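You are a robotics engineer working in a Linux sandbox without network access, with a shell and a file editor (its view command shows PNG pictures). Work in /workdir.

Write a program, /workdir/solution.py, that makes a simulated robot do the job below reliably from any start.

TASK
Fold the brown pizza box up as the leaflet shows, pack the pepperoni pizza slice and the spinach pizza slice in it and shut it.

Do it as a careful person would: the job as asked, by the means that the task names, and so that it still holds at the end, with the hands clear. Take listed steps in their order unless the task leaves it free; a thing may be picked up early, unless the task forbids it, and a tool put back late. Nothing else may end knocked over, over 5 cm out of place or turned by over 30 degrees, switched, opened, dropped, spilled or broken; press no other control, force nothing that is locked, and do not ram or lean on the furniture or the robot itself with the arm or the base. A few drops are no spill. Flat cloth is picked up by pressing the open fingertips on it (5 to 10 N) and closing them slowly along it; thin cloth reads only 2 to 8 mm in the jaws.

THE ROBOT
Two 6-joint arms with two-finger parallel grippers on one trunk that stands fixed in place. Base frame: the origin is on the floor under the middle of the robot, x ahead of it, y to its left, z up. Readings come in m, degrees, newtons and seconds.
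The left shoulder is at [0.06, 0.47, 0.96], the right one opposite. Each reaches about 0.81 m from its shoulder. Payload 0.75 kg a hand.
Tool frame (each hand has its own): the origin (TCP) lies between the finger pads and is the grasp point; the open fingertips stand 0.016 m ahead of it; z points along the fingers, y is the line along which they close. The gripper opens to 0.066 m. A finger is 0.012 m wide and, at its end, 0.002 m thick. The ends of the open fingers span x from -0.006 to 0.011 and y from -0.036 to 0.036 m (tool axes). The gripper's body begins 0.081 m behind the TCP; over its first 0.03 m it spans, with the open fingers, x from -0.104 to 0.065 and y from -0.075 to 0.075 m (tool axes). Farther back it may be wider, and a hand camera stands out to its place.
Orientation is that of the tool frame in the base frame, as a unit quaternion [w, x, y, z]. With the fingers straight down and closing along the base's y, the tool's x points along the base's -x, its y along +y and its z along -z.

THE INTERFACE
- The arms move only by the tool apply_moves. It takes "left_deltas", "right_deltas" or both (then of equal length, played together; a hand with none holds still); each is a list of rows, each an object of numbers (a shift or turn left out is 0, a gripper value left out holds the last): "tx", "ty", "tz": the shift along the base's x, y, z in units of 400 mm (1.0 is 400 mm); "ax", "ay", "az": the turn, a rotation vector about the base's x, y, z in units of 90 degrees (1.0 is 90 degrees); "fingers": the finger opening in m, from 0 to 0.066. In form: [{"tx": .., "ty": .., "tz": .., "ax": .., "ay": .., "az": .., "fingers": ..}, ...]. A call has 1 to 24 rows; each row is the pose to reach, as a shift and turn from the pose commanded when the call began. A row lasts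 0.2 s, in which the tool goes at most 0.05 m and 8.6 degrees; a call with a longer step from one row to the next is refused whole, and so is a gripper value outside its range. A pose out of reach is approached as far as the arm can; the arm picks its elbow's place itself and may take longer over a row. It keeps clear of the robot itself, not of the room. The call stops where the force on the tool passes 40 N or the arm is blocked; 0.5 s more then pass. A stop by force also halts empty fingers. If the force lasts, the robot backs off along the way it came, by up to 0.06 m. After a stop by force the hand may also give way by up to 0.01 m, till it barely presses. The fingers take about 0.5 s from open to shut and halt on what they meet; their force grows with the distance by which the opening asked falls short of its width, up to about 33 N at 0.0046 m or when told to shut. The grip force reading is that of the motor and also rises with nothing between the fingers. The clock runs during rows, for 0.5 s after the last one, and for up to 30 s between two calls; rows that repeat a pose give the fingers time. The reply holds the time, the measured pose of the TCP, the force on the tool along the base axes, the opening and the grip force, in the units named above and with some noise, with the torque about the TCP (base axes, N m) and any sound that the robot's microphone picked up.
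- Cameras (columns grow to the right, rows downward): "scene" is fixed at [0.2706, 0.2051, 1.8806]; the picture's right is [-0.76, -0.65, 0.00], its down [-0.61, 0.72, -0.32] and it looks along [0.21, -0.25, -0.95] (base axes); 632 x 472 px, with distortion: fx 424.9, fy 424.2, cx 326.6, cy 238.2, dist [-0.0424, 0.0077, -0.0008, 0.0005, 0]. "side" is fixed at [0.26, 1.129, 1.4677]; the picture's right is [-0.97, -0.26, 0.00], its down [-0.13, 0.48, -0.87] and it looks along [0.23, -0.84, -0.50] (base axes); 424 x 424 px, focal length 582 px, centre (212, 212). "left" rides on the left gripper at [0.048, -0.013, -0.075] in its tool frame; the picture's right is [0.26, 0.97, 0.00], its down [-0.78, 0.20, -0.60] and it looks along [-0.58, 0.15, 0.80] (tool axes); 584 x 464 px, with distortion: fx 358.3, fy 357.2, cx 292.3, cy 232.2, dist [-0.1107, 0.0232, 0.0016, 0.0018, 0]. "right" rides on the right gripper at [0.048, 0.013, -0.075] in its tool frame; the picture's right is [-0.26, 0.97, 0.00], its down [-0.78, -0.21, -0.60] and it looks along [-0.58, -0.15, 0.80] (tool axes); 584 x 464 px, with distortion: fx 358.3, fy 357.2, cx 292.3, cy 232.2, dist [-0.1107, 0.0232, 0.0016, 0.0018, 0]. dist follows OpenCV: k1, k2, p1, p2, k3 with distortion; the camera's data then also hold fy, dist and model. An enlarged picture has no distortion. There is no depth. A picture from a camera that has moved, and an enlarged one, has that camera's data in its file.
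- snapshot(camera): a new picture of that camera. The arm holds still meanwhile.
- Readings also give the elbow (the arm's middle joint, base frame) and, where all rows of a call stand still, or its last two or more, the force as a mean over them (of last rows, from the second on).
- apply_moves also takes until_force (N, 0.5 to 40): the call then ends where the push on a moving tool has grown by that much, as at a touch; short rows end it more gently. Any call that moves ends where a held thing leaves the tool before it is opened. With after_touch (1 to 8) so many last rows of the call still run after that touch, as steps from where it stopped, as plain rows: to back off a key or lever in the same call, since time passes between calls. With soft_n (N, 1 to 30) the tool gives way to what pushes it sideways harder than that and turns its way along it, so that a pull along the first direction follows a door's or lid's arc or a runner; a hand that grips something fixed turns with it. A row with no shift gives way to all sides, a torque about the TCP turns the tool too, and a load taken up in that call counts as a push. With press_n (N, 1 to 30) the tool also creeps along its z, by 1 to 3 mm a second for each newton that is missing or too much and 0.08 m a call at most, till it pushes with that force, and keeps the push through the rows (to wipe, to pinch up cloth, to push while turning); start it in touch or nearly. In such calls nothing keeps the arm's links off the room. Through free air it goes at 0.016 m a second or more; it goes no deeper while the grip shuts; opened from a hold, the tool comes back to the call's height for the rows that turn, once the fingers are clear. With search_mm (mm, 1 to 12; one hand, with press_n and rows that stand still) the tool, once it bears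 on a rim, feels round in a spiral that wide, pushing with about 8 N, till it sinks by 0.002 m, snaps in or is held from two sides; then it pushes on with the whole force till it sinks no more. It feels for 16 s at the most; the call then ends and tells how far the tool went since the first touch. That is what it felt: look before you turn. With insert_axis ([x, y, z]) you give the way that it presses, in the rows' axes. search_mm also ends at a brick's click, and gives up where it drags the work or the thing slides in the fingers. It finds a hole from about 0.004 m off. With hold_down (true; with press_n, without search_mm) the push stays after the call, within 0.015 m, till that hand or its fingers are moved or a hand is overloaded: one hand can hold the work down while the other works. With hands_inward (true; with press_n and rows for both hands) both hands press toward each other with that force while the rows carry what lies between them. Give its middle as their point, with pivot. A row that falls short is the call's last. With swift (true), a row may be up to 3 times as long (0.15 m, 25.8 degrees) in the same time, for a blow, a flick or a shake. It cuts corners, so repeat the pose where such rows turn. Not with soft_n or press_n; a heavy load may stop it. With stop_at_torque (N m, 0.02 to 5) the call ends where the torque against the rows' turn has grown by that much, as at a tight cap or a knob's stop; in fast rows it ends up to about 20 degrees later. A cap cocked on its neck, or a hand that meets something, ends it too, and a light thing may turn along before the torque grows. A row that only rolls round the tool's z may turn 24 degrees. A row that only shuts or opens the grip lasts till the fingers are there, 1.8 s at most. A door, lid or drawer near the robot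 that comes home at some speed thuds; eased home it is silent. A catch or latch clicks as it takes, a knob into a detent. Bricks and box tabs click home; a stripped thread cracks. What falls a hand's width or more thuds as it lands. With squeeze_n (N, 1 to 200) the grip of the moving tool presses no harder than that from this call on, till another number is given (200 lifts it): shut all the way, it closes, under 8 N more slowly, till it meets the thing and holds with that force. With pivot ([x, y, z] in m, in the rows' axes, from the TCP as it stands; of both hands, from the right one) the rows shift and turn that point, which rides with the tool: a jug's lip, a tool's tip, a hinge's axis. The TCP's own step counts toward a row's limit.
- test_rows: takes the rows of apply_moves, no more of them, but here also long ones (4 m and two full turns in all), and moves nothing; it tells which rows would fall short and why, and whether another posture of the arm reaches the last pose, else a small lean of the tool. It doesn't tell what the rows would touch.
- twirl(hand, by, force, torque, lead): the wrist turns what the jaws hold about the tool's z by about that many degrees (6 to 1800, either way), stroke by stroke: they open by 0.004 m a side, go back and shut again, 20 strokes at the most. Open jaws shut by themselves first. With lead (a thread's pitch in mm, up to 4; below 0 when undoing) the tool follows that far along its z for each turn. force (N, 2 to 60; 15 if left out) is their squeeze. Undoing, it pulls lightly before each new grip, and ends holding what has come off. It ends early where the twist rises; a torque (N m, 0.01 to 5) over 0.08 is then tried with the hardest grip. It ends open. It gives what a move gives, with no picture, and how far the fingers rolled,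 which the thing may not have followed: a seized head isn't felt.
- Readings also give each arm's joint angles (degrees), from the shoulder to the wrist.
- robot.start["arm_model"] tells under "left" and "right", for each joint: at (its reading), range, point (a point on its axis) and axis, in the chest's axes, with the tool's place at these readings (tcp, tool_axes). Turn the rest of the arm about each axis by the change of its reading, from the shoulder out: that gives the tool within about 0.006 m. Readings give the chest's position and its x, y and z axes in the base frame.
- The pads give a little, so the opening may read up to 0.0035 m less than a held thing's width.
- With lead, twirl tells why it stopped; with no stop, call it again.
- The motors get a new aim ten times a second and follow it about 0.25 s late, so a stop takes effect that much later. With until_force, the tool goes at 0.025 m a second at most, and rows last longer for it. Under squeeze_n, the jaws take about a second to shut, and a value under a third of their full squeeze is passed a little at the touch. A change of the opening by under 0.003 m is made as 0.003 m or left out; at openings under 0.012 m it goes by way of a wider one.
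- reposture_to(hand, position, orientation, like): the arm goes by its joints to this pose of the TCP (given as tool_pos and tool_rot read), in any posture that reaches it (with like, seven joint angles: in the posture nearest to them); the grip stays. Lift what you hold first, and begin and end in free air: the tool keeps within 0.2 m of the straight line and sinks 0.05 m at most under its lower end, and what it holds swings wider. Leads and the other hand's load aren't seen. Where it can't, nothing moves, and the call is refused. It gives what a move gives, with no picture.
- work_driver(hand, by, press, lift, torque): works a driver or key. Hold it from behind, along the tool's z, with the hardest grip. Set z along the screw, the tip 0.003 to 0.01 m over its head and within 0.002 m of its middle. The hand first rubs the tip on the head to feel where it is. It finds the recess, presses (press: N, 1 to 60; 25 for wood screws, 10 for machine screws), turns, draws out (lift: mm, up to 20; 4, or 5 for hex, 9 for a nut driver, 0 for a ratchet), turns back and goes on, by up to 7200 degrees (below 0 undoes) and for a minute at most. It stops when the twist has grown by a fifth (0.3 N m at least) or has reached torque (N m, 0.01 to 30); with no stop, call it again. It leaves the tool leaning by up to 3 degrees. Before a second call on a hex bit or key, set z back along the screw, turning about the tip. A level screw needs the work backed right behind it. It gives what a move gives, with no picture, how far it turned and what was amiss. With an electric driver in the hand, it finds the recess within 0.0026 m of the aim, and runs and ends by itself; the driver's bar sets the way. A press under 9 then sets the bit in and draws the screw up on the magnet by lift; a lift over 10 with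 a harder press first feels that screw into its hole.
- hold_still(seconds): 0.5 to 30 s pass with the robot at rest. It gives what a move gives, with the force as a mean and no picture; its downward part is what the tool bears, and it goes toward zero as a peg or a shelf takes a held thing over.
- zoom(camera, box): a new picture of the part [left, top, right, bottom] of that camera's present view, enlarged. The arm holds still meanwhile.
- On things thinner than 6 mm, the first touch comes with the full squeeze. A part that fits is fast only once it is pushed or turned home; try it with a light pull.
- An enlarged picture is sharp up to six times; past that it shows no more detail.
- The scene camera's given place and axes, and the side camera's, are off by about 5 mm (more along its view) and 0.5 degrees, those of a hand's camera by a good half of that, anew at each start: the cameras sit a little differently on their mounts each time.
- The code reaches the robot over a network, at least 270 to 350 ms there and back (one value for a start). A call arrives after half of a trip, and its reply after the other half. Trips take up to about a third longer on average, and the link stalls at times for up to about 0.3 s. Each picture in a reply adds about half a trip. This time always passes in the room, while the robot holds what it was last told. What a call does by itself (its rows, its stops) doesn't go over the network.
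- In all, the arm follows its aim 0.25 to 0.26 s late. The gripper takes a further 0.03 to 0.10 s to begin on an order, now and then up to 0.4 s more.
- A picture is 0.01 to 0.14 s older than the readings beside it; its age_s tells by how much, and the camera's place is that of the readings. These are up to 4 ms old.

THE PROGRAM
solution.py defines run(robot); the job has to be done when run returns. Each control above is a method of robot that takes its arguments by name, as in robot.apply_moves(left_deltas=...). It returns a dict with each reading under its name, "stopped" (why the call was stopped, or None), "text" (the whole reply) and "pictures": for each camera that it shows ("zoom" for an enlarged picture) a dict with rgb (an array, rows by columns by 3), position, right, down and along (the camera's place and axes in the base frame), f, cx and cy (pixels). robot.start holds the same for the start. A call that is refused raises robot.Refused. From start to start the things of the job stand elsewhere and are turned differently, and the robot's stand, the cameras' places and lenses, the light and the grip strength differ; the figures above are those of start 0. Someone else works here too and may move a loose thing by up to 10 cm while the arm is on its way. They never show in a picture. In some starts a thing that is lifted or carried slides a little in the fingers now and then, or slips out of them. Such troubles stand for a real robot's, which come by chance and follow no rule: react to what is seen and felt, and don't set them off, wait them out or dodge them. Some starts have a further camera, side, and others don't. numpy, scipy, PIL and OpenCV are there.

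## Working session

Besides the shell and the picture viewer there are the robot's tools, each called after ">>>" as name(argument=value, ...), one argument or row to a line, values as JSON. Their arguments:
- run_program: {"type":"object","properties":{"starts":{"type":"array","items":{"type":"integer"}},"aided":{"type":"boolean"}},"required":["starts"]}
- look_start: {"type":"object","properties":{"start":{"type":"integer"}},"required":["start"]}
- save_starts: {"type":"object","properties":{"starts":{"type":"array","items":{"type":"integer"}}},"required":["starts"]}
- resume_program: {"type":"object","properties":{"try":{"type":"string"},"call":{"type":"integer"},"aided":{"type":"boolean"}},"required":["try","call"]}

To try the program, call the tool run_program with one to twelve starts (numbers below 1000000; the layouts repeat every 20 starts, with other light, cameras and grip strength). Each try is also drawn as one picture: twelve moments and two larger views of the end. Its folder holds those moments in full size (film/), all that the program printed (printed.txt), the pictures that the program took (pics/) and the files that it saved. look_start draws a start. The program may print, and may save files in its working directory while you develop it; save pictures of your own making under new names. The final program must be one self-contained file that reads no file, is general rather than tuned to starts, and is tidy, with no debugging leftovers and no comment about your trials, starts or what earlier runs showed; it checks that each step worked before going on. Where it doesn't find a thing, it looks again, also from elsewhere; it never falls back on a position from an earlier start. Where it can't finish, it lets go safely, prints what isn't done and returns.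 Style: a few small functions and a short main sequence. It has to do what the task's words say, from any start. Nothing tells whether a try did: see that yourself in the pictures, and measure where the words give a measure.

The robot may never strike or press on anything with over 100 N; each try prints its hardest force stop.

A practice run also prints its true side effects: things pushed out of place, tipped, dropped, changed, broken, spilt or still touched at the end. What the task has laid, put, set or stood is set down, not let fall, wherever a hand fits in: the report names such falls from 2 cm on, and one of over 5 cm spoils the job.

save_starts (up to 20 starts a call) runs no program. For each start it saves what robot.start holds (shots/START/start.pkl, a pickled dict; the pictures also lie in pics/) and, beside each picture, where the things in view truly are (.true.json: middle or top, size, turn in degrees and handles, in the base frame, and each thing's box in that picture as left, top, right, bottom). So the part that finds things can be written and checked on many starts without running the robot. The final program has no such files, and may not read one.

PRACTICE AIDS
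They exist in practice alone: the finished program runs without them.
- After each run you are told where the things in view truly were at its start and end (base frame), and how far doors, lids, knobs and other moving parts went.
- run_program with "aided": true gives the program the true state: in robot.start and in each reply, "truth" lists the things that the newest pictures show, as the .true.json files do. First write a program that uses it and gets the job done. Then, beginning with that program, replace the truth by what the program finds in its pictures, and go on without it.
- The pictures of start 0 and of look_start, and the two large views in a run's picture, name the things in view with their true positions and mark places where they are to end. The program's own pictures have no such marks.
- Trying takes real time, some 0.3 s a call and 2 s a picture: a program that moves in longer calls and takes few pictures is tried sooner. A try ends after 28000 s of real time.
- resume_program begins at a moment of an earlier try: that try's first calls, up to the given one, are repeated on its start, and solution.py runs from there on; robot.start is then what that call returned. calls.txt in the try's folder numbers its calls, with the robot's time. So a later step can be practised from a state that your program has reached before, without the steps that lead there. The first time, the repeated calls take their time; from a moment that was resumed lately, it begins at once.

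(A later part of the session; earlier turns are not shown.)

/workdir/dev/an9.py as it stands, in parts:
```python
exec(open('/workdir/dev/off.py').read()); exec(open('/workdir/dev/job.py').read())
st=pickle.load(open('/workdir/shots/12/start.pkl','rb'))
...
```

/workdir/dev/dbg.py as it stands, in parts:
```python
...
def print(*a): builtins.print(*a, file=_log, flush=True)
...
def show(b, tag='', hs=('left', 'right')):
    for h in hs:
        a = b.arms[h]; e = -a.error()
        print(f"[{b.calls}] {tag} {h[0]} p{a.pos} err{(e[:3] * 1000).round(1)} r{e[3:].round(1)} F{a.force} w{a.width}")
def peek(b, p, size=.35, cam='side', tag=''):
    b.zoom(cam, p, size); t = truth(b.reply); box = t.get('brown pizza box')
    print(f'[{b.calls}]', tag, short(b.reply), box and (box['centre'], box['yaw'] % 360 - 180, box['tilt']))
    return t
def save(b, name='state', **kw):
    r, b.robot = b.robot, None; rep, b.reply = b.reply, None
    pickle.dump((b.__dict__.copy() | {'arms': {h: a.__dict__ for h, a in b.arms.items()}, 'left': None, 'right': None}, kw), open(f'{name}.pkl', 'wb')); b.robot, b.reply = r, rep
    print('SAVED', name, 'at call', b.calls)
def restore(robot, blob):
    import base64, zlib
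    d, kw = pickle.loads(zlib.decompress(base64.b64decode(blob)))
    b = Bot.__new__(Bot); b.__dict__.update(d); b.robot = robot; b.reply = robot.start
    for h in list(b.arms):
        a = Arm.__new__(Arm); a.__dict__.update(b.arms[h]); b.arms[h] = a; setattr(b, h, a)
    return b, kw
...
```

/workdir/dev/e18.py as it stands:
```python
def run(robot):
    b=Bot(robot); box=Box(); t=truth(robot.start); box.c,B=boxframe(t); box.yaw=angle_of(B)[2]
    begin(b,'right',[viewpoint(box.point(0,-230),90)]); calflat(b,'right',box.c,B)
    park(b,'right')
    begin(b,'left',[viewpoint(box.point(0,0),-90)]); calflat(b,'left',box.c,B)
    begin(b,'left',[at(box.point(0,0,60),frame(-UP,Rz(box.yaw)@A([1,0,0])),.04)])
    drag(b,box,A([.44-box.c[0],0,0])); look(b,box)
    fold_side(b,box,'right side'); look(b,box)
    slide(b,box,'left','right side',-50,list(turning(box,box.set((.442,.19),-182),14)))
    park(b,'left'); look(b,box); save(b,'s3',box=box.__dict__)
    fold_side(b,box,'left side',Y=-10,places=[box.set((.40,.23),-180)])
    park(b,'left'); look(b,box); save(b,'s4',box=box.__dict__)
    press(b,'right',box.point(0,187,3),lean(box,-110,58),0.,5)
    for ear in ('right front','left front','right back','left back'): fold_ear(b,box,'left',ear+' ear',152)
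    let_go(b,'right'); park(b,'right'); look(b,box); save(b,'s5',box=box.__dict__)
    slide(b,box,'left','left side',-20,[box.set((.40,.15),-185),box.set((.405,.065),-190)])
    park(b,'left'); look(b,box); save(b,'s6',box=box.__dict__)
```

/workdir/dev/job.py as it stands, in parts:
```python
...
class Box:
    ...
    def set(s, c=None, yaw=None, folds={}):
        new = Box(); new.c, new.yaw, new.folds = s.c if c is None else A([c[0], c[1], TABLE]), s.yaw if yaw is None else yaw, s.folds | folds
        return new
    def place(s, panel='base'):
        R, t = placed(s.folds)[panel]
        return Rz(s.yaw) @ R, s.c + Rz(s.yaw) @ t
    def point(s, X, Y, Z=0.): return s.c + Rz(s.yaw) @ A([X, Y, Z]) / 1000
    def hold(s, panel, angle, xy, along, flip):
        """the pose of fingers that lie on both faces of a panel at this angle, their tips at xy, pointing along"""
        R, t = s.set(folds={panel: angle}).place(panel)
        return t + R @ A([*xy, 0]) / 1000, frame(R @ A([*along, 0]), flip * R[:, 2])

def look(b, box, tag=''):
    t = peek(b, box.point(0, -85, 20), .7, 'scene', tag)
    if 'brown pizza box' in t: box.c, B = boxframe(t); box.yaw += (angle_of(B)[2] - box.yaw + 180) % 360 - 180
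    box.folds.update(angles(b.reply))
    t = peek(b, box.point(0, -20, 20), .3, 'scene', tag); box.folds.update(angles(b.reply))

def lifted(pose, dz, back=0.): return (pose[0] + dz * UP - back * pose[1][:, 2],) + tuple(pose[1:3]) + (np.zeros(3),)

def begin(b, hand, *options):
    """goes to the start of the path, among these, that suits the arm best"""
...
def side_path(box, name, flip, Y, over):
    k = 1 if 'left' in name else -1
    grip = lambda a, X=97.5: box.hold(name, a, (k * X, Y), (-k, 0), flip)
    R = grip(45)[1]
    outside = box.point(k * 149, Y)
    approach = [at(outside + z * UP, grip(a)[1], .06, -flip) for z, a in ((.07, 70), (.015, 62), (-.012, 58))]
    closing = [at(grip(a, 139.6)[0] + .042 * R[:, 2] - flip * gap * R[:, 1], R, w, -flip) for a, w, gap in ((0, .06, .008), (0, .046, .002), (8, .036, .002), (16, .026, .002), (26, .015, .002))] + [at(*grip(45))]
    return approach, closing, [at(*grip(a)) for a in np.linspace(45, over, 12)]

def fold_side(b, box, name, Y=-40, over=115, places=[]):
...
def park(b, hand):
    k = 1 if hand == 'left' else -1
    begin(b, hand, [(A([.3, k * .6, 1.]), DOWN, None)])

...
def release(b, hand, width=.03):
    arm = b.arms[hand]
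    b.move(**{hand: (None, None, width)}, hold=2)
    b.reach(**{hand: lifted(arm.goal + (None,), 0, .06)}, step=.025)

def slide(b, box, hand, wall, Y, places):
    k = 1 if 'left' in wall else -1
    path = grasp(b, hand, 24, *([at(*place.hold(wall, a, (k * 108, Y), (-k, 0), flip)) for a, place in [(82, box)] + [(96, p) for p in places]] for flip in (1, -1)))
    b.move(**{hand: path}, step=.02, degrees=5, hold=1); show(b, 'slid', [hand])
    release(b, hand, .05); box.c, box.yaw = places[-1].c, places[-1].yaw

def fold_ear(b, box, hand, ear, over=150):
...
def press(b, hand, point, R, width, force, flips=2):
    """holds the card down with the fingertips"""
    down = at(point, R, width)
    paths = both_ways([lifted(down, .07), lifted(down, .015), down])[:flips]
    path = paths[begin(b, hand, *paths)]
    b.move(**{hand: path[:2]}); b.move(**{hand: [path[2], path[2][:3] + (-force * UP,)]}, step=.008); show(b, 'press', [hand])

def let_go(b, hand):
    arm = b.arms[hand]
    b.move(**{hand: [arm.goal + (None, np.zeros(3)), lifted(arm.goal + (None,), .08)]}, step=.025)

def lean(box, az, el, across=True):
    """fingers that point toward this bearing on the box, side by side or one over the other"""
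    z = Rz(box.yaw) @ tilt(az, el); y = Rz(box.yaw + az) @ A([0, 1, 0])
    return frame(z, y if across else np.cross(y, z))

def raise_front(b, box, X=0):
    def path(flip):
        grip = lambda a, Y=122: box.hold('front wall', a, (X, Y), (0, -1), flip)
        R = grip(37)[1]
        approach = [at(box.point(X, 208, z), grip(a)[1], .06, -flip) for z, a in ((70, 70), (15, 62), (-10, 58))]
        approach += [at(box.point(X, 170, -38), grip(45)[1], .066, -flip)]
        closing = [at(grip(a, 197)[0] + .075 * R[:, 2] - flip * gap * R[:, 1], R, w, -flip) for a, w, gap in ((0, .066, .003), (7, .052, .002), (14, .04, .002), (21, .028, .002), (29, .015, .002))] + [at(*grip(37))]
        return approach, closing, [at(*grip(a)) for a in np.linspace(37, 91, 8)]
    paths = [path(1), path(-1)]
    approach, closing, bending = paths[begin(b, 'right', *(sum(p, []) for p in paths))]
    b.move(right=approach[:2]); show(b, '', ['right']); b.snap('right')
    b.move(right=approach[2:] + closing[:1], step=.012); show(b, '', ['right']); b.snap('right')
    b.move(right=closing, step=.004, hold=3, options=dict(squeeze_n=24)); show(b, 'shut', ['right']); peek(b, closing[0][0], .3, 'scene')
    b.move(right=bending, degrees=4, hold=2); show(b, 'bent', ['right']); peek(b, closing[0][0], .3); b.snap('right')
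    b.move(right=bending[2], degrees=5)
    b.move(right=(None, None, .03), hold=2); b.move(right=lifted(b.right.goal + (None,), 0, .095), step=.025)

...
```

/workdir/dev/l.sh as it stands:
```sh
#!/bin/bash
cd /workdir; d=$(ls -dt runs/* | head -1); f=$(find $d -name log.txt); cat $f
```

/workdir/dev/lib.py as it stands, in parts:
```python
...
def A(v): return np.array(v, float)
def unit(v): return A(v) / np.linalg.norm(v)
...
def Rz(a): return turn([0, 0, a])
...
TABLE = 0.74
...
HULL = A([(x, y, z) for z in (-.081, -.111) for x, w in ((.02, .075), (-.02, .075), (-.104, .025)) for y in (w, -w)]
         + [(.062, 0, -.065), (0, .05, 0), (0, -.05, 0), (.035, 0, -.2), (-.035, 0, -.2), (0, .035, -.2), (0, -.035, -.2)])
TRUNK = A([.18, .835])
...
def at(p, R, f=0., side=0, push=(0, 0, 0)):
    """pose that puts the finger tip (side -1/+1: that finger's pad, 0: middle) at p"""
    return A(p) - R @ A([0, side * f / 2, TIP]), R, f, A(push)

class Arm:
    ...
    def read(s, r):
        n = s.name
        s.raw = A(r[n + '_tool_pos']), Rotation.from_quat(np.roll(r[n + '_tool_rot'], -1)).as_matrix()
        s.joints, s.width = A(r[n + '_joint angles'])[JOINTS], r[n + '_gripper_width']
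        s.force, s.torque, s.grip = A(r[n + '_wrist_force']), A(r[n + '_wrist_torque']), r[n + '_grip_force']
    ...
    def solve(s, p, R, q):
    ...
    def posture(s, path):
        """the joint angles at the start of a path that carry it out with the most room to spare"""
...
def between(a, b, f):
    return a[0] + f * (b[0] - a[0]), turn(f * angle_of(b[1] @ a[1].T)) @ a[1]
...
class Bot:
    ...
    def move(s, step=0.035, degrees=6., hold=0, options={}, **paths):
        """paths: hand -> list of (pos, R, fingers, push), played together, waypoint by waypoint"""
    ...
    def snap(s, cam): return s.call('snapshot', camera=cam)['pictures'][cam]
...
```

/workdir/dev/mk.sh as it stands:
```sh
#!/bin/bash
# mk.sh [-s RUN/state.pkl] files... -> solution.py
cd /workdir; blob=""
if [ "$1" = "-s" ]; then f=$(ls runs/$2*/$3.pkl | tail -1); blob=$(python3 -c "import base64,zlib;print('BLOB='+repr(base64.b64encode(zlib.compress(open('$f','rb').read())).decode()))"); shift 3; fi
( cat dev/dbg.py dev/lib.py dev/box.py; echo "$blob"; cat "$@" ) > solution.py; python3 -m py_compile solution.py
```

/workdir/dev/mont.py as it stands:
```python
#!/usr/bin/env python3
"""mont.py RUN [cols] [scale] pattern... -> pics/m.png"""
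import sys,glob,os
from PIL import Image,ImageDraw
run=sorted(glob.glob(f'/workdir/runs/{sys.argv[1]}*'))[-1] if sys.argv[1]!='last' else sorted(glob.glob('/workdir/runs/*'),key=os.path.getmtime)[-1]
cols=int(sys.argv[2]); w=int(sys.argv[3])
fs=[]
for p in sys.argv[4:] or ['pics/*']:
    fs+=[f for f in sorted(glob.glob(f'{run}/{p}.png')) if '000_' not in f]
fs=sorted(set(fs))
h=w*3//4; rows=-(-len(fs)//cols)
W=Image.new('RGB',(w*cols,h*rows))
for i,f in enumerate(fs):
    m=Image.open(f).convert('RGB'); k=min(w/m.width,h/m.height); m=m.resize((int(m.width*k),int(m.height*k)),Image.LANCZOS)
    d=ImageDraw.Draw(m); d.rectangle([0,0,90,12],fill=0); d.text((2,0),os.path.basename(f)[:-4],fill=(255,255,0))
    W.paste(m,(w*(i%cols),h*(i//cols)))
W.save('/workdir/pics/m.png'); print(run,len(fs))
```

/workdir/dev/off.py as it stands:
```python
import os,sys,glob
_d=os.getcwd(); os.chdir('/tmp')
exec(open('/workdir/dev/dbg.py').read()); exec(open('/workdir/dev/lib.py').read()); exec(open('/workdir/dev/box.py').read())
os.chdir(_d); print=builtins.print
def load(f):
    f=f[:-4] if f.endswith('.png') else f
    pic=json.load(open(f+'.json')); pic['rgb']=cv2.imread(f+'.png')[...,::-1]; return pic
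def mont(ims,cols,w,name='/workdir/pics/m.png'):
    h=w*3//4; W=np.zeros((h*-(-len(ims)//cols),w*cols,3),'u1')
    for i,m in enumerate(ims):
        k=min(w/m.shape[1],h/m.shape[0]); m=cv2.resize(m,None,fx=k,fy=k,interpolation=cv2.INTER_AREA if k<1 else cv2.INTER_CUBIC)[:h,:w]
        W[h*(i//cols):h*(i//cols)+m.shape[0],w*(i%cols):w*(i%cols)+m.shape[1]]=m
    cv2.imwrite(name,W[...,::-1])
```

```bash
cd /workdir && python3 - <<'EOF'
s=open('dev/job.py').read()
old=s[s.index("def raise_front("):]
new='''def prong(box, point, el, gap, flip, outer):
    """one of two fingers that stand one behind the other, leaning toward the front, with its tip at this point"""
    R = lean(box, -90, el, False) @ Rz(90 - 90 * flip)
    return at(point, R, gap / 1000, np.sign(R[:, 1] @ Rz(box.yaw) @ A([0, outer, 0])))

def raise_front(b, box, X=68):
    def path(flip):
        def under(a):
            R, t = box.set(folds={'front wall': a}).place('front wall'); el = np.clip(a, 45, 60)
            depth = 25 * (a < 50)
            return prong(box, t + R @ A([X, 197 if depth else 175, -1.5]) / 1000 + depth / 1000 * lean(box, -90, el)[:, 2], el, 66, flip, 1)
        return [prong(box, box.point(X, Y, Z), el, 66, flip, 1) for Y, Z, el in ((217, 70, 62), (217, 15, 56), (213, -12, 48), (186, -25, 45))], [under(a) for a in (0, 15, 30, 45, 60, 75, 90)]
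    paths = [path(1), path(-1)]
    approach, rising = paths[begin(b, 'right', *(sum(p, []) for p in paths))]
    b.move(right=approach[:2]); b.snap('right')
    b.move(right=approach[2:], step=.012); show(b, '', ['right']); peek(b, box.point(0, 140, 20), .3)
    b.move(right=rising[:3], step=.01); show(b, '', ['right']); peek(b, box.point(0, 140, 20), .3)
    b.move(right=rising[3:], step=.012, hold=15); show(b); peek(b, box.point(0, 90, 40), .3)
    b.move(right=[rising[5], rising[4], rising[3], lifted(rising[3], .02, .05)], step=.02)

def roll_over(b, box, X=0):
    def path(flip):
        pose = lambda point, el, gap: prong(box, point, el, gap, flip, -1)
        rising = [pose(box.point(X, 208, 42), 65, 60)] + [pose(box.point(X, 98 + 100 * np.cos(a), 100 * np.sin(a) - 22), 65, 60) for a in np.radians([42, 50, 65, 80, 90])]
        def face(a):
            R, t = box.set(folds={'front wall': 90, 'wall top': min(a, 90), 'inner wall': max(a - 90, 0)}).place('inner wall')
            return t + R @ A([X, 184, -1.5 - 2 * (a < 70)]) / 1000
        return [lifted(rising[0], .07)] + rising, [pose(face(a), el, gap) for a, el, gap in ((20, 65, 60), (40, 65, 60), (60, 65, 60), (75, 65, 57), (90, 65, 52), (105, 67, 47), (120, 70, 42), (135, 75, 35), (150, 80, 27), (165, 86, 18), (180, 90, 10))]
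    paths = [path(1), path(-1)]
    rising, rolling = paths[begin(b, 'right', *(p + q for p, q in paths))]
    b.move(right=rising[:2])
    b.move(right=rising[2:], step=.012); show(b); peek(b, box.point(0, 90, 40), .3)
    for i in range(0, 11, 2): b.move(right=rolling[i:i + 2], step=.005); show(b, str(i), ['right']); peek(b, box.point(0, 90, 40), .3)
    b.move(right=(None, None, 0.), options=dict(squeeze_n=30), hold=4); show(b, 'pinched'); peek(b, box.point(0, 90, 40), .3)
    let_go(b, 'left')
    release(b, 'right', .03)

def shove(b, box, hand, shift):
    arm = b.arms[hand]
    b.move(**{hand: [(None, None, None, arm.push + 4 * unit(shift)), (arm.goal[0] + shift,), (None, None, None, arm.push)]}, step=.015); show(b, 'shoved', [hand])
    box.c = box.c + shift
'''
s=s.replace(old,new)
open('dev/job.py','w').write(s)
s=open('dev/e18.py').read()
s=s[:s.index("    press(b,'right'")].replace("(.40,.23)","(.39,.22)")+'''    for side,X in (('right',70),('left',-70)):
        press(b,'right',box.point(X,185,3),lean(box,-90,50,False),0.,5)
        for ear in ('front','back'): fold_ear(b,box,'left',f'{side} {ear} ear',152)
        let_go(b,'right')
    park(b,'right'); look(b,box); save(b,'s5',box=box.__dict__)
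    press(b,'left',box.point(0,-50,3),lean(box,90,72)@Rz(180),.045,10,1)
    raise_front(b,box)
    shove(b,box,'left',A([.40,.07,TABLE])-box.c); look(b,box); save(b,'s6',box=box.__dict__)
    roll_over(b,box); park(b,'right'); park(b,'left'); look(b,box); save(b,'s7',box=box.__dict__)
'''
open('dev/e18.py','w').write(s)
EOF
dev/mk.sh dev/flat.py dev/job.py dev/e18.py && python3 dev/mock.py q 2>&1 | tail -22
```

```text
posture left 0 0.4
NEAR SLAB left [0.31   0.1927 0.7746] 10
NEAR SLAB left [0.3087 0.1927 0.7575] 6
posture left 1 0.45
NEAR HAND left [0.3238 0.1016 0.7849] 36
NEAR HAND left [0.3258 0.1043 0.785 ] 34
posture right 1 0.8
NEAR HAND right [ 0.4    -0.0199  0.7738] 20
NEAR HAND left [0.4    0.1249 0.7782] 14
mock ok
```

>>> run_program(
  starts=[12],
  aided=true,
)

```text
start 12: the program crashed; ended at 95 s after 47 calls; force stops 0; side effects: none; picture: runs/031_start12/film.png
truly, at the start (base frame, m): brown pizza box middle [0.466, 0.235, 0.741], turned -179.0 degrees; pepperoni pizza slice middle [0.537, -0.281, 0.763], turned -80.0 degrees; brown pizza box inside top [0.466, 0.233, 0.743], turned -179.0 degrees; spinach pizza slice middle [0.672, -0.264, 0.763], turned -87.0 degrees; brown pizza box right back ear middle [0.354, 0.111, 0.741], turned to 0.0 degrees (shut 90.0, open 0.0); brown pizza box right side middle [0.35, 0.232, 0.741], turned to 0.0 degrees (shut 90.0, open 0.0); brown pizza box back wall middle [0.469, 0.114, 0.741], turned to -0.0 degrees (shut 90.0, open 0.0); brown pizza box right lid wing middle [0.366, -0.008, 0.741], turned to 0.0 degrees (shut 90.0, open 0.0); brown pizza box lid middle [0.472, -0.002, 0.741], turned to 0.0 degrees (shut 90.0, open 0.0); brown pizza box right front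 ear middle [0.347, 0.354, 0.741], turned to -0.0 degrees (shut 90.0, open 0.0); brown pizza box left back ear middle [0.584, 0.117, 0.741], turned to 0.0 degrees (shut 90.0, open 0.0); brown pizza box front wall middle [0.463, 0.355, 0.741], turned to -0.0 degrees (shut 90.0, open 0.0); brown pizza box left side middle [0.582, 0.237, 0.741], turned to 0.0 degrees (shut 90.0, open 0.0); brown pizza box wall top middle [0.462, 0.383, 0.741], turned to -0.0 degrees (shut 90.0, open 0.0); brown pizza box left lid wing middle [0.578, -0.002, 0.741], turned to 0.0 degrees (shut 90.0, open 0.0); brown pizza box lid flap middle [0.475, -0.113, 0.741], turned to 0.0 degrees (shut 90.0, open 0.0)
truly, at the end (base frame, m): brown pizza box middle [0.439, 0.186, 0.742], turned -1.0 degrees; pepperoni pizza slice middle [0.537, -0.281, 0.763], turned -80.0 degrees; brown pizza box inside top [0.44, 0.188, 0.743], turned -1.0 degrees; spinach pizza slice middle [0.672, -0.264, 0.763], turned -87.0 degrees; brown pizza box lid flap middle [0.445, 0.533, 0.741], turned to -0.0 degrees (shut 90.0, open 0.0); brown pizza box left lid wing middle [0.337, 0.427, 0.742], turned to 1.0 degrees (shut 90.0, open 0.0); brown pizza box lid middle [0.443, 0.422, 0.741], turned to 0.0 degrees (shut 90.0, open 0.0); brown pizza box left back ear middle [0.326, 0.308, 0.742], turned to 0.9 degrees (shut 90.0, open 0.0); brown pizza box right lid wing middle [0.549, 0.424, 0.742], turned to 0.0 degrees (shut 90.0, open 0.0); brown pizza box back wall middle [0.441, 0.307, 0.742], turned to -0.0 degrees (shut 90.0, open 0.0); brown pizza box right back ear middle [0.537, 0.305, 0.765], turned to -1.1 degrees (shut 90.0, open 0.0)
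truly, parts that move: brown pizza box right back ear turns from 90 (shut) to 0 (open) degrees: 0 at the start, -12.1 to 0.1 on the way, -1.1 at the end; brown pizza box right side turns from 90 (shut) to 0 (open) degrees: 0 at the start, 0 to 140.4 on the way, 82 at the end; brown pizza box back wall turns from 90 (shut) to 0 (open) degrees: -0 at the start, -0.6 to 0.7 on the way, -0 at the end; brown pizza box right lid wing turns from 90 (shut) to 0 (open) degrees: 0 at the start, 0 to 0 on the way, 0 at the end; brown pizza box lid turns from 90 (shut) to 0 (open) degrees: 0 at the start, -1.3 to 0.1 on the way, 0 at the end; brown pizza box right front ear turns from 90 (shut) to 0 (open) degrees: -0 at the start, -12.1 to -0 on the way, -1.1 at the end; brown pizza box left back ear turns from 90 (shut) to 0 (open) degrees: 0 at the start, 0 to 0.9 on the way, 0.9 at the end; brown pizza box front wall turns from 90 (shut) to 0 (open) degrees: -0 at the start, -0 to 0.1 on the way, 0.1 at the end
Traceback (most recent call last):
  File "solution.py", line 486, in run
    fold_side(b,box,'left side',Y=-10,places=[box.set((.39,.22),-180)])
    ~~~~~~~~~^^^^^^^^^^^^^^^^^^^^^^^^^^^^^^^^^^^^^^^^^^^^^^^^^^^^^^^^^^
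  File "solution.py", line 359, in fold_side
    k = begin(b, 'left', *(sum(p, []) for p in paths)); approach, closing, bending, tilting, back = paths[k]
  File "solution.py", line 332, in begin
    if joints is None: raise Failed('out of reach')
                       ^^^^^^^^^^^^^^^^^^^^^^^^^^^^
<run_path>.Failed: out of reach
```

```bash
cd /workdir && dev/l.sh | cut -c1-170 | tail -n +12; python3 dev/mont.py last 5 320 'pics/*zoom'
```

```text
[28]  ls=1.1 rbe=-12.1 rfe=-12.1 rs=140.4 ([0.44, 0.236, 0.741], 3.0, 0)
[32]  lbe=0.9 ls=1.1 rbe=-1.1 rfe=-1.1 rs=82.0 ([0.44, 0.238, 0.742], 3.0, 0)
[33]  lbe=0.9 ls=1.1 rbe=-1.1 rfe=-1.1 rs=82.0 ([0.44, 0.238, 0.742], 3.0, 0)
[38] down l p[0.3467 0.1832 0.7726] err[-0.   0.2 -1.1] r[0. 0. 0.] F[-1.7  1.2  2.2] w0.0559
[39] shut l p[0.3475 0.1842 0.7729] err[ 0.8  1.2 -0.8] r[ 0.3 -0.   0.1] F[ 1.9 -1.5  0.3] w0.0019
[41] slid l p[0.5316 0.2369 0.7736] err[-0.2  0.  -0.2] r[-0.   0.3  0.3] F[-11.8   6.2   2.4] w0.0021
[46]  lbe=0.9 llw=1.0 rbe=-1.1 ([0.439, 0.186, 0.742], 179.0, 0)
[47]  lbe=0.9 llw=1.0 rbe=-1.1 ([0.439, 0.186, 0.742], 179.0, 0)
SAVED s3 at call 47
posture left 0 -inf
/workdir/runs/031_start12 7
```

```bash
cd /workdir && cat > dev/an10.py <<'EOF'
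exec(open('/workdir/dev/off.py').read()); exec(open('/workdir/dev/job.py').read())
d,kw=pickle.load(open('/workdir/runs/031_start12/s3.pkl','rb'))
L=Arm.__new__(Arm); L.__dict__.update(d['arms']['left']); box=Box(); box.__dict__=kw['box']
print(L.axis,L.point,L.zero,L.tcp,L.range.T,sep='\n')
name,j,Y='left side',1,-10
for flip in (1,-1):
    grip = lambda a, place=box: at(*place.hold(name, a, (j * 116, Y), (-j, 0), flip))
    path=sum(side_path(box,name,flip,Y,115),[])+[grip(a) for a in (65,95,115,135,148)]
    print('flip',flip,[round(L.posture(path[:n])[0],2) for n in (3,10,15,22,25,26,27)])
    s,q=L.posture(path[:3])
    if q is None: continue
    for i,p in enumerate(path):
        for f in (.25,.5,.75,1):
            pp,RR=between(path[max(i-1,0)],p,f); q,m=L.solve(pp-L.shift,L.twist.T@RR,q)
        if i%2==0: print(i,q.round(),round(m*1000,1), int(1000*((p[0]+HULL@p[1].T)[:,::2]-TRUNK).max(1).min()))
EOF
python3 dev/an10.py | sed 's/np.float64//g'
```

```text
[[ 0.      0.     -1.    ]
 [ 0.783   0.6221  0.    ]
 [ 0.783   0.6221  0.    ]
 [-0.6183  0.7782  0.1098]
 [ 0.783   0.622   0.0004]
 [ 0.0106 -0.0141  0.9998]]
[[0.0601 0.4698 0.912 ]
 [0.0601 0.4698 0.9601]
 [0.1435 0.3649 1.235 ]
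 [0.2671 0.2092 1.2131]
 [0.3289 0.1314 1.2021]
 [0.3278 0.1329 1.0974]]
[51.53 14.76 81.55 -0.02 84.71 51.39]
(array([0.3269, 0.1342, 1.0024]), array([[-0.9999,  0.0019, -0.0098],
       [ 0.0018,  0.9999,  0.0141],
       [ 0.0099,  0.014 , -0.9999]]))
[[-175. -104.    2. -175. -105. -175.]
 [ 175.   70.  178.  175.  126.  175.]]
flip 1 [-inf, -inf, -inf, -inf, -inf, -inf, -inf]
flip -1 [-inf, -inf, -inf, -inf, -inf, -inf, -inf]
```

```bash
cd /workdir && python3 - <<'EOF'
s=open('dev/job.py').read()
old=s[s.index("    outside = box.point(k * 149, Y)"):s.index("    return approach, closing, [at(*grip(a)) for a in np.linspace(45, over, 12)]")]
new='''    def beside(a, el, depth, gap, w):
        R = grip(el)[1]
        return at(grip(a, 139.6)[0] + depth * R[:, 2] - flip * gap * R[:, 1], R, w, -flip)
    approach = [beside(0, el, depth, .009, .066) for el, depth in ((75, -.07), (75, -.02), (72, .004), (65, .015), (55, .026))]
    closing = [beside(a, 45, .042, gap, w) for a, w, gap in ((0, .066, .008), (0, .046, .002), (8, .036, .002), (16, .026, .002), (26, .015, .002))] + [at(*grip(45))]
'''
s=s.replace(old,new)
open('dev/job.py','w').write(s)
s=open('dev/e18.py').read()
s="def run(robot):\n    b,k=restore(robot,BLOB); box=Box(); box.__dict__=k['box']\n"+s[s.index("    fold_side(b,box,'left side'"):]
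open('dev/e19.py','w').write(s)
EOF
dev/mk.sh -s 031 s3 dev/flat.py dev/job.py dev/e19.py && python3 dev/mock.py q 2>&1 | tail -22
```

```text
posture left 0 0.56
NEAR HAND left [0.3238 0.1017 0.7849] 36
NEAR HAND left [0.3258 0.1043 0.785 ] 34
posture right 1 0.78
NEAR HAND right [ 0.4    -0.0199  0.7738] 20
NEAR HAND left [0.4    0.1249 0.7782] 14
mock ok
```

>>> resume_program(
  try="031_start12",
  call=47,
  aided=true,
)

```text
start 12: the program ran to its end; ended at 346 s after 124 calls; force stops 0; side effects: none; picture: runs/032_start12/film.png
truly, at the start (base frame, m): brown pizza box middle [0.466, 0.235, 0.741], turned -179.0 degrees; pepperoni pizza slice middle [0.537, -0.281, 0.763], turned -80.0 degrees; brown pizza box inside top [0.466, 0.233, 0.743], turned -179.0 degrees; spinach pizza slice middle [0.672, -0.264, 0.763], turned -87.0 degrees; brown pizza box right back ear middle [0.354, 0.111, 0.741], turned to 0.0 degrees (shut 90.0, open 0.0); brown pizza box right side middle [0.35, 0.232, 0.741], turned to 0.0 degrees (shut 90.0, open 0.0); brown pizza box back wall middle [0.469, 0.114, 0.741], turned to -0.0 degrees (shut 90.0, open 0.0); brown pizza box right lid wing middle [0.366, -0.008, 0.741], turned to 0.0 degrees (shut 90.0, open 0.0); brown pizza box lid middle [0.472, -0.002, 0.741], turned to 0.0 degrees (shut 90.0, open 0.0); brown pizza box right front ear middle [0.347, 0.354, 0.741], turned to -0.0 degrees (shut 90.0, open 0.0); brown pizza box left back ear middle [0.584, 0.117, 0.741], turned to 0.0 degrees (shut 90.0, open 0.0); brown pizza box front wall middle [0.463, 0.355, 0.741], turned to -0.0 degrees (shut 90.0, open 0.0); brown pizza box left side middle [0.582, 0.237, 0.741], turned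 to 0.0 degrees (shut 90.0, open 0.0); brown pizza box wall top middle [0.462, 0.383, 0.741], turned to -0.0 degrees (shut 90.0, open 0.0); brown pizza box left lid wing middle [0.578, -0.002, 0.741], turned to 0.0 degrees (shut 90.0, open 0.0); brown pizza box lid flap middle [0.475, -0.113, 0.741], turned to 0.0 degrees (shut 90.0, open 0.0)
truly, at the end (base frame, m): brown pizza box middle [0.453, -0.005, 0.741], turned 6.0 degrees; pepperoni pizza slice middle [0.537, -0.281, 0.763], turned -80.0 degrees; brown pizza box inside top [0.453, -0.003, 0.743], turned 6.0 degrees; spinach pizza slice middle [0.672, -0.264, 0.763], turned -87.0 degrees; brown pizza box lid flap middle [0.419, 0.341, 0.742], turned to 0.3 degrees (shut 90.0, open 0.0)
truly, parts that move: brown pizza box right back ear turns from 90 (shut) to 0 (open) degrees: 0 at the start, -12.1 to 139.7 on the way, 79.7 at the end; brown pizza box right side turns from 90 (shut) to 0 (open) degrees: 0 at the start, 0 to 140.4 on the way, 65.6 at the end; brown pizza box back wall turns from 90 (shut) to 0 (open) degrees: -0 at the start, -0.6 to 3.7 on the way, 0 at the end; brown pizza box right lid wing turns from 90 (shut) to 0 (open) degrees: 0 at the start, 0 to 0.8 on the way, 0.7 at the end; brown pizza box lid turns from 90 (shut) to 0 (open) degrees: 0 at the start, -1.3 to 3.6 on the way, -0 at the end; brown pizza box right front ear turns from 90 (shut) to 0 (open) degrees: -0 at the start, -12.1 to 171.4 on the way, 156.7 at the end; brown pizza box left back ear turns from 90 (shut) to 0 (open) degrees: 0 at the start, -12.4 to 153.1 on the way, 69.9 at the end; brown pizza box front wall turns from 90 (shut) to 0 (open) degrees: -0 at the start, -2.3 to 109.1 on the way, 61.6 at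 the end
```

```bash
cd /workdir && dev/l.sh | cut -c1-150 | sed 's/ rlw=[0-9.]*//; s/ llw=[0-9.]*//'; python3 dev/mont.py last 6 280 'pics/*zoom'
```

```text
posture left 0 0.56
[49]  l p[0.3123 0.1982 0.7822] err[-1.2  0.1 -0.3] r[ 0.1 -0.  -0.1] F[ 1.2 -2.6  3.5] w0.0659
[50]  l p[0.336  0.1989 0.7404] err[ 0.3  1.1 -0.4] r[0.3 0.1 0.1] F[ 1.3 -1.6  4. ] w0.0659
[51] shut l p[0.3326 0.1968 0.7583] err[ 0.5 -1.   1.2] r[-0.1 -0.1 -0.3] F[ 1.5 -1.  -5.8] w0.0023
[58] bent l p[0.3814 0.193  0.7701] err[-0.6 -4.   7.1] r[-0.2 -0.3 -0.3] F[-12.7   5.7  15.1] w0.0029
[59]  lbe=-12.4 lfe=-12.4 ls=140.5 rbe=-1.0 rfe=-1.0 rs=81.4 ([0.435, 0.184, 0.741], 178.0, 0)
[65]  lbe=-1.1 ls=82.2 rbe=-1.0 ([0.387, 0.218, 0.741], 179.0, 0)
[66]  lbe=-1.1 ls=82.2 rbe=-1.0 ([0.387, 0.218, 0.741], 179.0, 0)
SAVED s4 at call 66
[69] press r p[0.3131 0.0227 0.7485] err[-0.5 -1.2 -6.8] r[-0.6 -0.1  0. ] F[-3.4 -4.1  3.5] w0.0
[73] down l p[0.4791 0.0851 0.7823] err[ 0.7 -1.2 -1.6] r[0.  0.1 0. ] F[ 17.2 -15.3  -5.1] w0.0559
[74] shut l p[0.4778 0.0848 0.7836] err[-0.6 -1.5 -0.3] r[-0.   0.  -0.1] F[ 17.5 -15.5  -4.3] w0.0078
[76] bent l p[0.4612 0.1517 0.7866] err[-0.5 -3.9  2. ] r[-0.4 -0.1  1.9] F[-9.1  6.2  2.1] w0.0027
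[77]  lbe=-1.1 lfe=-1.0 ls=81.9 rbe=-1.0 rfe=143.5 rs=70.0 ([0.394, 0.216, 0.75], 176.0, 10)
[85] down l p[0.4837 0.3464 0.7835] err[ 0.8  0.1 -0.5] r[-0.1  0.2  0.1] F[11.8 -2.2 -5.2] w0.0563
[86] shut l p[0.484  0.3466 0.7864] err[1.1 0.3 2.4] r[ 0.  -0.5  0.6] F[ 5.9 -1.  -0.1] w0.0021
[88] bent l p[0.4597 0.2804 0.7817] err[-4.2  2.7 -2.9] r[ 0.9  0.8 -7.4] F[-13.1   7.4   3.3] w0.0036
[89]  fw=-2.3 iw=1.3 lbe=-1.0 lfe=-0.9 ls=81.6 rbe=139.7 rfe=81.9 rs=71.0 ([0.387, 0.217, 0.748], 179.0, 8)
[97] press r p[0.4559 0.0227 0.7571] err[2.3 1.2 1.8] r[ 0.5 -0.1 -0.2] F[-8.4 -8.3 12. ] w0.0
[102] down l p[0.2921 0.0906 0.7834] err[ 0.3  1.  -0.6] r[ 0.3  0.3 -0. ] F[-3.6  5.2  1.8] w0.0561
[103] shut l p[0.2943 0.0896 0.783 ] err[ 2.5  0.  -1. ] r[ 0.1 -0.5 -0.5] F[ 1.1 -1.2 -0.4] w0.0038
[105] bent l p[0.3133 0.1601 0.785 ] err[3.2 1.9 0.4] r[ 0.  -0.1  0.2] F[ 6.7 -6.8 -4.9] w0.0021
[106]  fw=-1.7 iw=0.9 lbe=-1.0 lfe=150.3 ls=88.3 rbe=80.5 rfe=81.9 rs=73.5 ([0.381, 0.219, 0.742], -179.0, 0)
[114] down l p[0.2952 0.3503 0.7842] err[-0.4  0.7  0.3] r[-0.   0.3 -0.1] F[-6.1  3.4  2.2] w0.0561
[115] shut l p[0.2964 0.3497 0.784 ] err[0.8 0.1 0.1] r[ 0.1 -0.   0.1] F[-5.2  2.8  2.6] w0.0069
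[117] bent l p[0.3138 0.2783 0.785 ] err[ 1.5 -2.1  0.4] r[-0.2 -0.5 -0.3] F[ 7.8 -7.2 -5.9] w0.0021
[118]  fw=-1.4 iw=0.9 lbe=153.1 lfe=85.8 ls=85.9 rbe=80.4 rfe=81.8 rs=73.5 ([0.387, 0.219, 0.742], -180.0, 0)
[125]  fw=-0.7 lbe=87.6 lfe=85.8 ls=82.5 rbe=80.4 rfe=81.8 rs=73.5 ([0.385, 0.218, 0.742], -179.0, 0)
[126]  fw=-0.7 lbe=87.6 lfe=85.8 ls=82.5 rbe=80.4 rfe=81.8 rs=73.5 ([0.385, 0.218, 0.742], -179.0, 0)
SAVED s5 at call 126
[130] press l p[0.3841 0.2732 0.7593] err[0.  0.3 1.1] r[-0.4 -0.   0.1] F[ 0.9 -0.4 21.2] w0.0454
posture right 0 0.68
[134]  r p[0.3213 0.0441 0.7507] err[1.3 1.3 1.1] r[0.2 0.  0.2] F[-3.9 -5.2  5.6] w0.0659
[135]  lbe=87.6 lfe=85.8 ls=82.5 rbe=80.4 rfe=81.8 rs=73.5 ([0.385, 0.218, 0.741], -179.0, 0)
[136]  r p[0.3226 0.0618 0.8062] err[ 2.9 -0.4 -1.2] r[-0.3  0.2 -0.3] F[ 1.5 -0.6 -8.7] w0.0659
[137]  fw=21.4 iw=7.1 lbe=87.6 lfe=85.8 ls=82.5 rbe=80.4 rfe=81.8 rs=73.5 wt=8.3 ([0.385, 0.218, 0.741], -179.0, 0)
[139]  l p[0.3842 0.2733 0.7592] err[0.1 0.4 1. ] r[-0.3 -0.1  0.2] F[-0.7  1.4 21.5] w0.0454
[139]  r p[0.3206 0.1382 0.8503] err[ 2.3 -1.2 -0.1] r[-0.3 -0.2 -0.2] F[ -6.9 -14.5   0.5] w0.0659
[140]  fw=90.0 iw=4.3 lbe=87.6 lfe=89.9 ls=82.1 rbe=80.4 rfe=90.4 rs=73.5 wt=5.4 ([0.385, 0.218, 0.741], -179.0, 0)
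[142] shoved l p[0.4061 0.1333 0.758 ] err[ 7.   8.4 -0.2] r[0.2 0.2 1.3] F[-4.7  7.3 19. ] w0.0451
[143]  fw=45.1 iw=0.8 lbe=87.1 lfe=85.0 ls=81.9 rbe=79.9 rfe=80.9 rs=73.5 wt=0.6 ([0.407, 0.079, 0.741], -178.0, 0)
[144]  fw=45.1 iw=0.8 lbe=87.1 lfe=85.0 ls=81.9 rbe=79.9 rfe=80.9 rs=73.5 wt=0.6 ([0.407, 0.079, 0.741], -178.0, 0)
SAVED s6 at call 144
[147]  l p[0.406  0.1325 0.7582] err[ 6.9  7.6 -0. ] r[0.2 0.2 1.2] F[-2.4  6.6 18.7] w0.0451
[147]  r p[ 0.4138 -0.0558  0.8197] err[ 2.2 -2.9 -0.1] r[-0.3 -0.  -0.3] F[-8.4 -8.6  1.3] w0.0598
[148]  fw=90.5 iw=2.5 lbe=87.1 lfe=90.4 ls=81.4 rbe=79.9 rfe=90.7 rs=73.5 wt=3.1 ([0.408, 0.079, 0.741], -178.0, 0)
[149] 0 r p[ 0.4166 -0.0345  0.8239] err[ 5.9 -5.7  0. ] r[-0.5 -0.  -0.5] F[ -8.6 -11.7   2.4] w0.0594
[150]  fw=96.7 iw=11.0 lbe=87.1 lfe=126.6 ls=75.9 rbe=79.9 rfe=116.6 rs=72.7 wt=13.8 ([0.408, 0.078, 0.741], -178.0, 0)
[151] 2 r p[ 0.4162 -0.0137  0.8085] err[ 6.  -1.3  4.8] r[ 0.8 -0.5 -0.7] F[-6.3 -8.4  6.5] w0.0567
[152]  fw=102.9 iw=12.4 lbe=87.1 lfe=143.0 ls=70.2 rbe=79.8 rfe=142.3 rs=70.0 wt=38.6 ([0.408, 0.078, 0.741], -178.0, 0)
[153] 4 r p[ 0.4159 -0.0058  0.8026] err[ 5.9  0.9 14.4] r[ 1.5 -0.8 -0.1] F[ -7.9 -11.7  15.3] w0.0468
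[154]  fw=104.4 iw=12.4 lbe=87.1 lfe=149.2 ls=70.1 rbe=79.8 rfe=146.2 rs=70.0 wt=52.0 ([0.408, 0.078, 0.741], -178.0, 0)
[155] 6 r p[0.4142 0.0015 0.8052] err[ 4.2  9.1 26.7] r[ 2.5 -1.3  0.1] F[-11.7 -15.4  21.2] w0.0361
[156]  fw=104.4 iw=12.4 lbe=87.1 lfe=149.6 ls=70.5 rbe=79.8 rfe=149.1 rs=68.6 wt=54.3 ([0.408, 0.078, 0.741], -178.0, 0)
[157] 8 r p[ 0.4146 -0.0007  0.7945] err[ 4.5 10.2 20.7] r[ 2.4 -1.6 -0.2] F[-3.7 -4.2 15.1] w0.0206
[158]  fw=109.1 iw=6.9 lbe=87.1 lfe=167.5 ls=62.2 rbe=79.8 rfe=167.4 rs=62.2 wt=92.5 ([0.408, 0.078, 0.741], -178.0, 0)
[159] 10 r p[ 0.4142 -0.0039  0.7917] err[ 4.  10.3 18.7] r[ 2.5 -1.7 -0.3] F[-3.7 -3.9 12.1] w0.013
[160]  fw=108.3 lbe=87.1 lfe=171.4 ls=61.9 rbe=79.8 rfe=171.4 rs=61.9 wt=121.9 ([0.408, 0.078, 0.741], -178.0, 0)
[161] pinched l p[0.4063 0.1322 0.7581] err[ 7.2  7.3 -0.1] r[0.2 0.2 1.1] F[-0.1  5.2 19.1] w0.0451
[161] pinched r p[ 0.4145 -0.0086  0.7929] err[ 4.3  5.6 19.9] r[ 1.6 -1.2 -0.4] F[-6.5 -7.4 18.8] w0.0099
[162]  fw=102.9 iw=-9.2 lbe=87.1 lfe=170.3 ls=62.8 rbe=79.8 rfe=170.3 rs=62.7 wt=138.1 ([0.408, 0.078, 0.741], -178.0, 0)
[170]   ([0.453, -0.005, 0.741], -174.0, 0)
[171]   ([0.453, -0.005, 0.741], -174.0, 0)
SAVED s7 at call 171
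/workdir/runs/032_start12 25
```

View /workdir/pics/m.png

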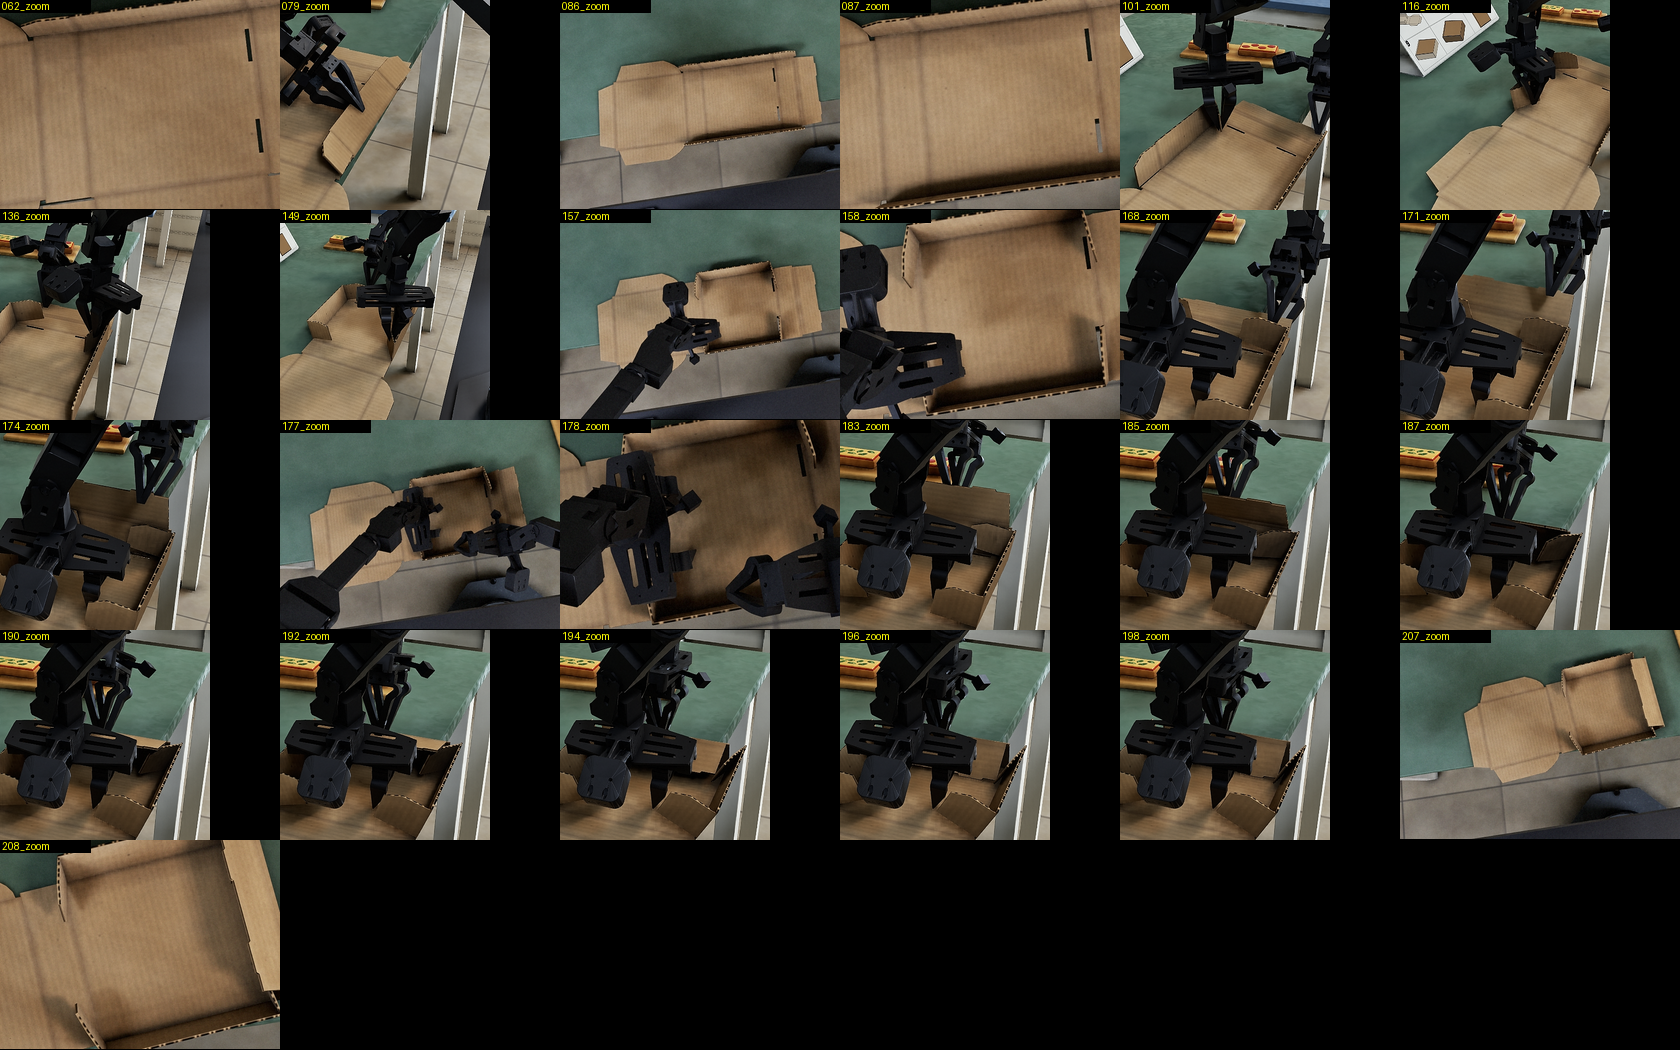

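```bash
cd /workdir
python3 - <<'EOF'
s=open('dev/job.py').read()
s+='''
def strip_path(box, flip, X, el=52):
    def grip(a, psi=0, Y=163):
        return box.set(folds={'front wall': a, 'wall top': psi / 2}).hold('inner wall', psi / 2, (X, Y), (0, -1), flip)
    def beside(a, el, depth, gap, w):
        R = grip(el)[1]
        return at(grip(0, a, 197)[0] + depth * R[:, 2] - flip * gap * R[:, 1], R, w, -flip)
    approach = [beside(0, e, depth, .009, .066) for e, depth in ((75, -.07), (75, -.02), (72, .004), (65, .015), (58, .023))]
    closing = [beside(a, el, depth, gap, w) for a, depth, w, gap in ((0, .03, .066, .008), (0, .03, .05, .002), (10, .033, .038, .002), (20, .034, .027, .002), (32, .034, .016, .002))] + [at(*grip(0, el))]
    rising = [at(*grip(a, p)) for a, p in ((20, el - 15), (40, 25), (60, 18), (75, 15), (88, 15))]
    rolling = [at(*grip(a, p)) for a, p in ((80, 35), (65, 60), (50, 85), (40, 102), (30, 118))]
    return approach, closing, rising, rolling, [at(*grip(a, p)) for a, p in ((35, 100), (42, 80), (48, 66))]

def fold_strip(b, box, X=62):
    paths = [strip_path(box, flip, X) for flip in (1, -1)]
    approach, closing, rising, rolling, back = paths[begin(b, 'left', *(sum(p, []) for p in paths))]
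    b.move(left=approach[1]); b.move(left=approach[2:] + closing[:1], step=.012); show(b, '', ['left']); peek(b, box.point(0, 120, 30), .3)
    b.move(left=closing, step=.004, hold=3, options=dict(squeeze_n=200)); show(b, 'shut', ['left']); peek(b, box.point(0, 120, 30), .3)
    b.move(left=rising, degrees=5, step=.015, hold=15); show(b, 'risen', ['left']); peek(b, box.point(0, 120, 30), .3)
    b.move(left=rolling, degrees=5, step=.015, hold=18); show(b, 'rolled', ['left']); peek(b, box.point(0, 120, 30), .3)
    b.move(left=back, degrees=5); release(b, 'left', .03); peek(b, box.point(0, 120, 30), .3)
'''
open('dev/job.py','w').write(s)
EOF
cat > dev/an11.py <<'EOF'
exec(open('/workdir/dev/off.py').read()); exec(open('/workdir/dev/job.py').read())
st=pickle.load(open('/workdir/shots/12/start.pkl','rb'))
L=Arm('left',st['arm_model']['left'],st)
for x,yaw in ((.385,-180),(.42,-193),(.45,-205)):
  for y in (.22,.25,.28,.31,.35):
    box=Box().set((x,y),yaw)
    print(x,yaw,y,[[round(L.posture(sum(strip_path(box,flip,62,el),[]))[0],2) for flip in (1,-1)] for el in (45,55)])
EOF
python3 dev/an11.py | sed 's/np.float64//g'
```

```text
0.385 -180 0.22 [[-inf, -inf], [-inf, -inf]]
0.385 -180 0.25 [[-inf, -inf], [(0.91), -inf]]
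0.385 -180 0.28 [[(0.92), -inf], [(0.92), -inf]]
0.385 -180 0.31 [[(0.95), -inf], [(0.95), -inf]]
0.385 -180 0.35 [[(1.01), -inf], [(1.01), -inf]]
0.42 -193 0.22 [[-inf, -inf], [(1.61), -inf]]
0.42 -193 0.25 [[(1.68), -inf], [(1.68), -inf]]
0.42 -193 0.28 [[(1.77), -inf], [(1.77), -inf]]
0.42 -193 0.31 [[(1.83), -inf], [(1.83), -inf]]
0.42 -193 0.35 [[(1.73), -inf], [(1.73), -inf]]
0.45 -205 0.22 [[(1.75), -inf], [(1.75), -inf]]
0.45 -205 0.25 [[(1.78), -inf], [(1.78), -inf]]
0.45 -205 0.28 [[(1.82), -inf], [(1.82), -inf]]
0.45 -205 0.31 [[(1.89), -inf], [(1.89), -inf]]
0.45 -205 0.35 [[(1.89), -inf], [(1.89), -inf]]
```

```bash
cd /workdir && python3 - <<'EOF'
s=open('dev/job.py').read()
old=s[s.index("def roll_over("):s.index("def shove(")]
new='''def roll_over(b, box, X=0):
    def path(flip):
        def face(a, psi, el, gap, off=1.5):
            R, t = box.set(folds={'front wall': a, 'wall top': min(psi - 25, 90), 'inner wall': max(psi - 90, 25)}).place('inner wall')
            return prong(box, t + R @ A([X, 182, -off]) / 1000, el, gap, flip, -1)
        first = face(45, 55, 65, 60, 15)
        return [lifted(first, .07), first], [face(*r) for r in ((52, 66, 65, 60), (66, 72, 65, 60), (80, 80, 65, 58), (88, 92, 65, 52), (90, 105, 67, 46), (90, 120, 70, 41), (90, 135, 75, 34), (90, 150, 80, 26), (90, 165, 86, 18), (90, 180, 90, 12))]
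    paths = [path(1), path(-1)]
    rising, rolling = paths[begin(b, 'right', *(p + q for p, q in paths))]
    b.move(right=rising)
    for i in range(0, 10, 2): b.move(right=rolling[i:i + 2], step=.005); show(b, str(i), ['right']); peek(b, box.point(0, 90, 40), .3); b.snap('left')
    b.move(right=(None, None, 0.), options=dict(squeeze_n=30), hold=4); show(b, 'pinched'); peek(b, box.point(0, 90, 40), .3); b.snap('left')
    let_go(b, 'left')
    release(b, 'right', .04)

'''
s=s.replace(old,new)
open('dev/job.py','w').write(s)
EOF
cat > dev/e20.py <<'EOF'
def run(robot):
    b,k=restore(robot,BLOB); box=Box(); box.__dict__=k['box']
    slide(b,box,'left','left side',-20,[box.set((.40,.24),-185),box.set((.42,.27),-193)]); look(b,box)
    fold_strip(b,box); look(b,box); save(b,'s6',box=box.__dict__)
    press(b,'left',box.point(0,-55,3),lean(box,90,72)@Rz(180),.045,10,1)
    shove(b,box,'left',A([.40,.07,TABLE])-box.c); look(b,box); save(b,'s7',box=box.__dict__)
    roll_over(b,box); park(b,'right'); park(b,'left'); look(b,box); save(b,'s8',box=box.__dict__)
EOF
dev/mk.sh -s 032 s5 dev/flat.py dev/job.py dev/e20.py && python3 dev/mock.py q 2>&1 | tail -22
```

```text
NEAR HAND right [ 0.3801 -0.0164  0.7773] 36
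NEAR HAND right [ 0.3799 -0.0173  0.7766] 31
NEAR HAND right [ 0.3788 -0.0218  0.775 ] 22
mock ok
```

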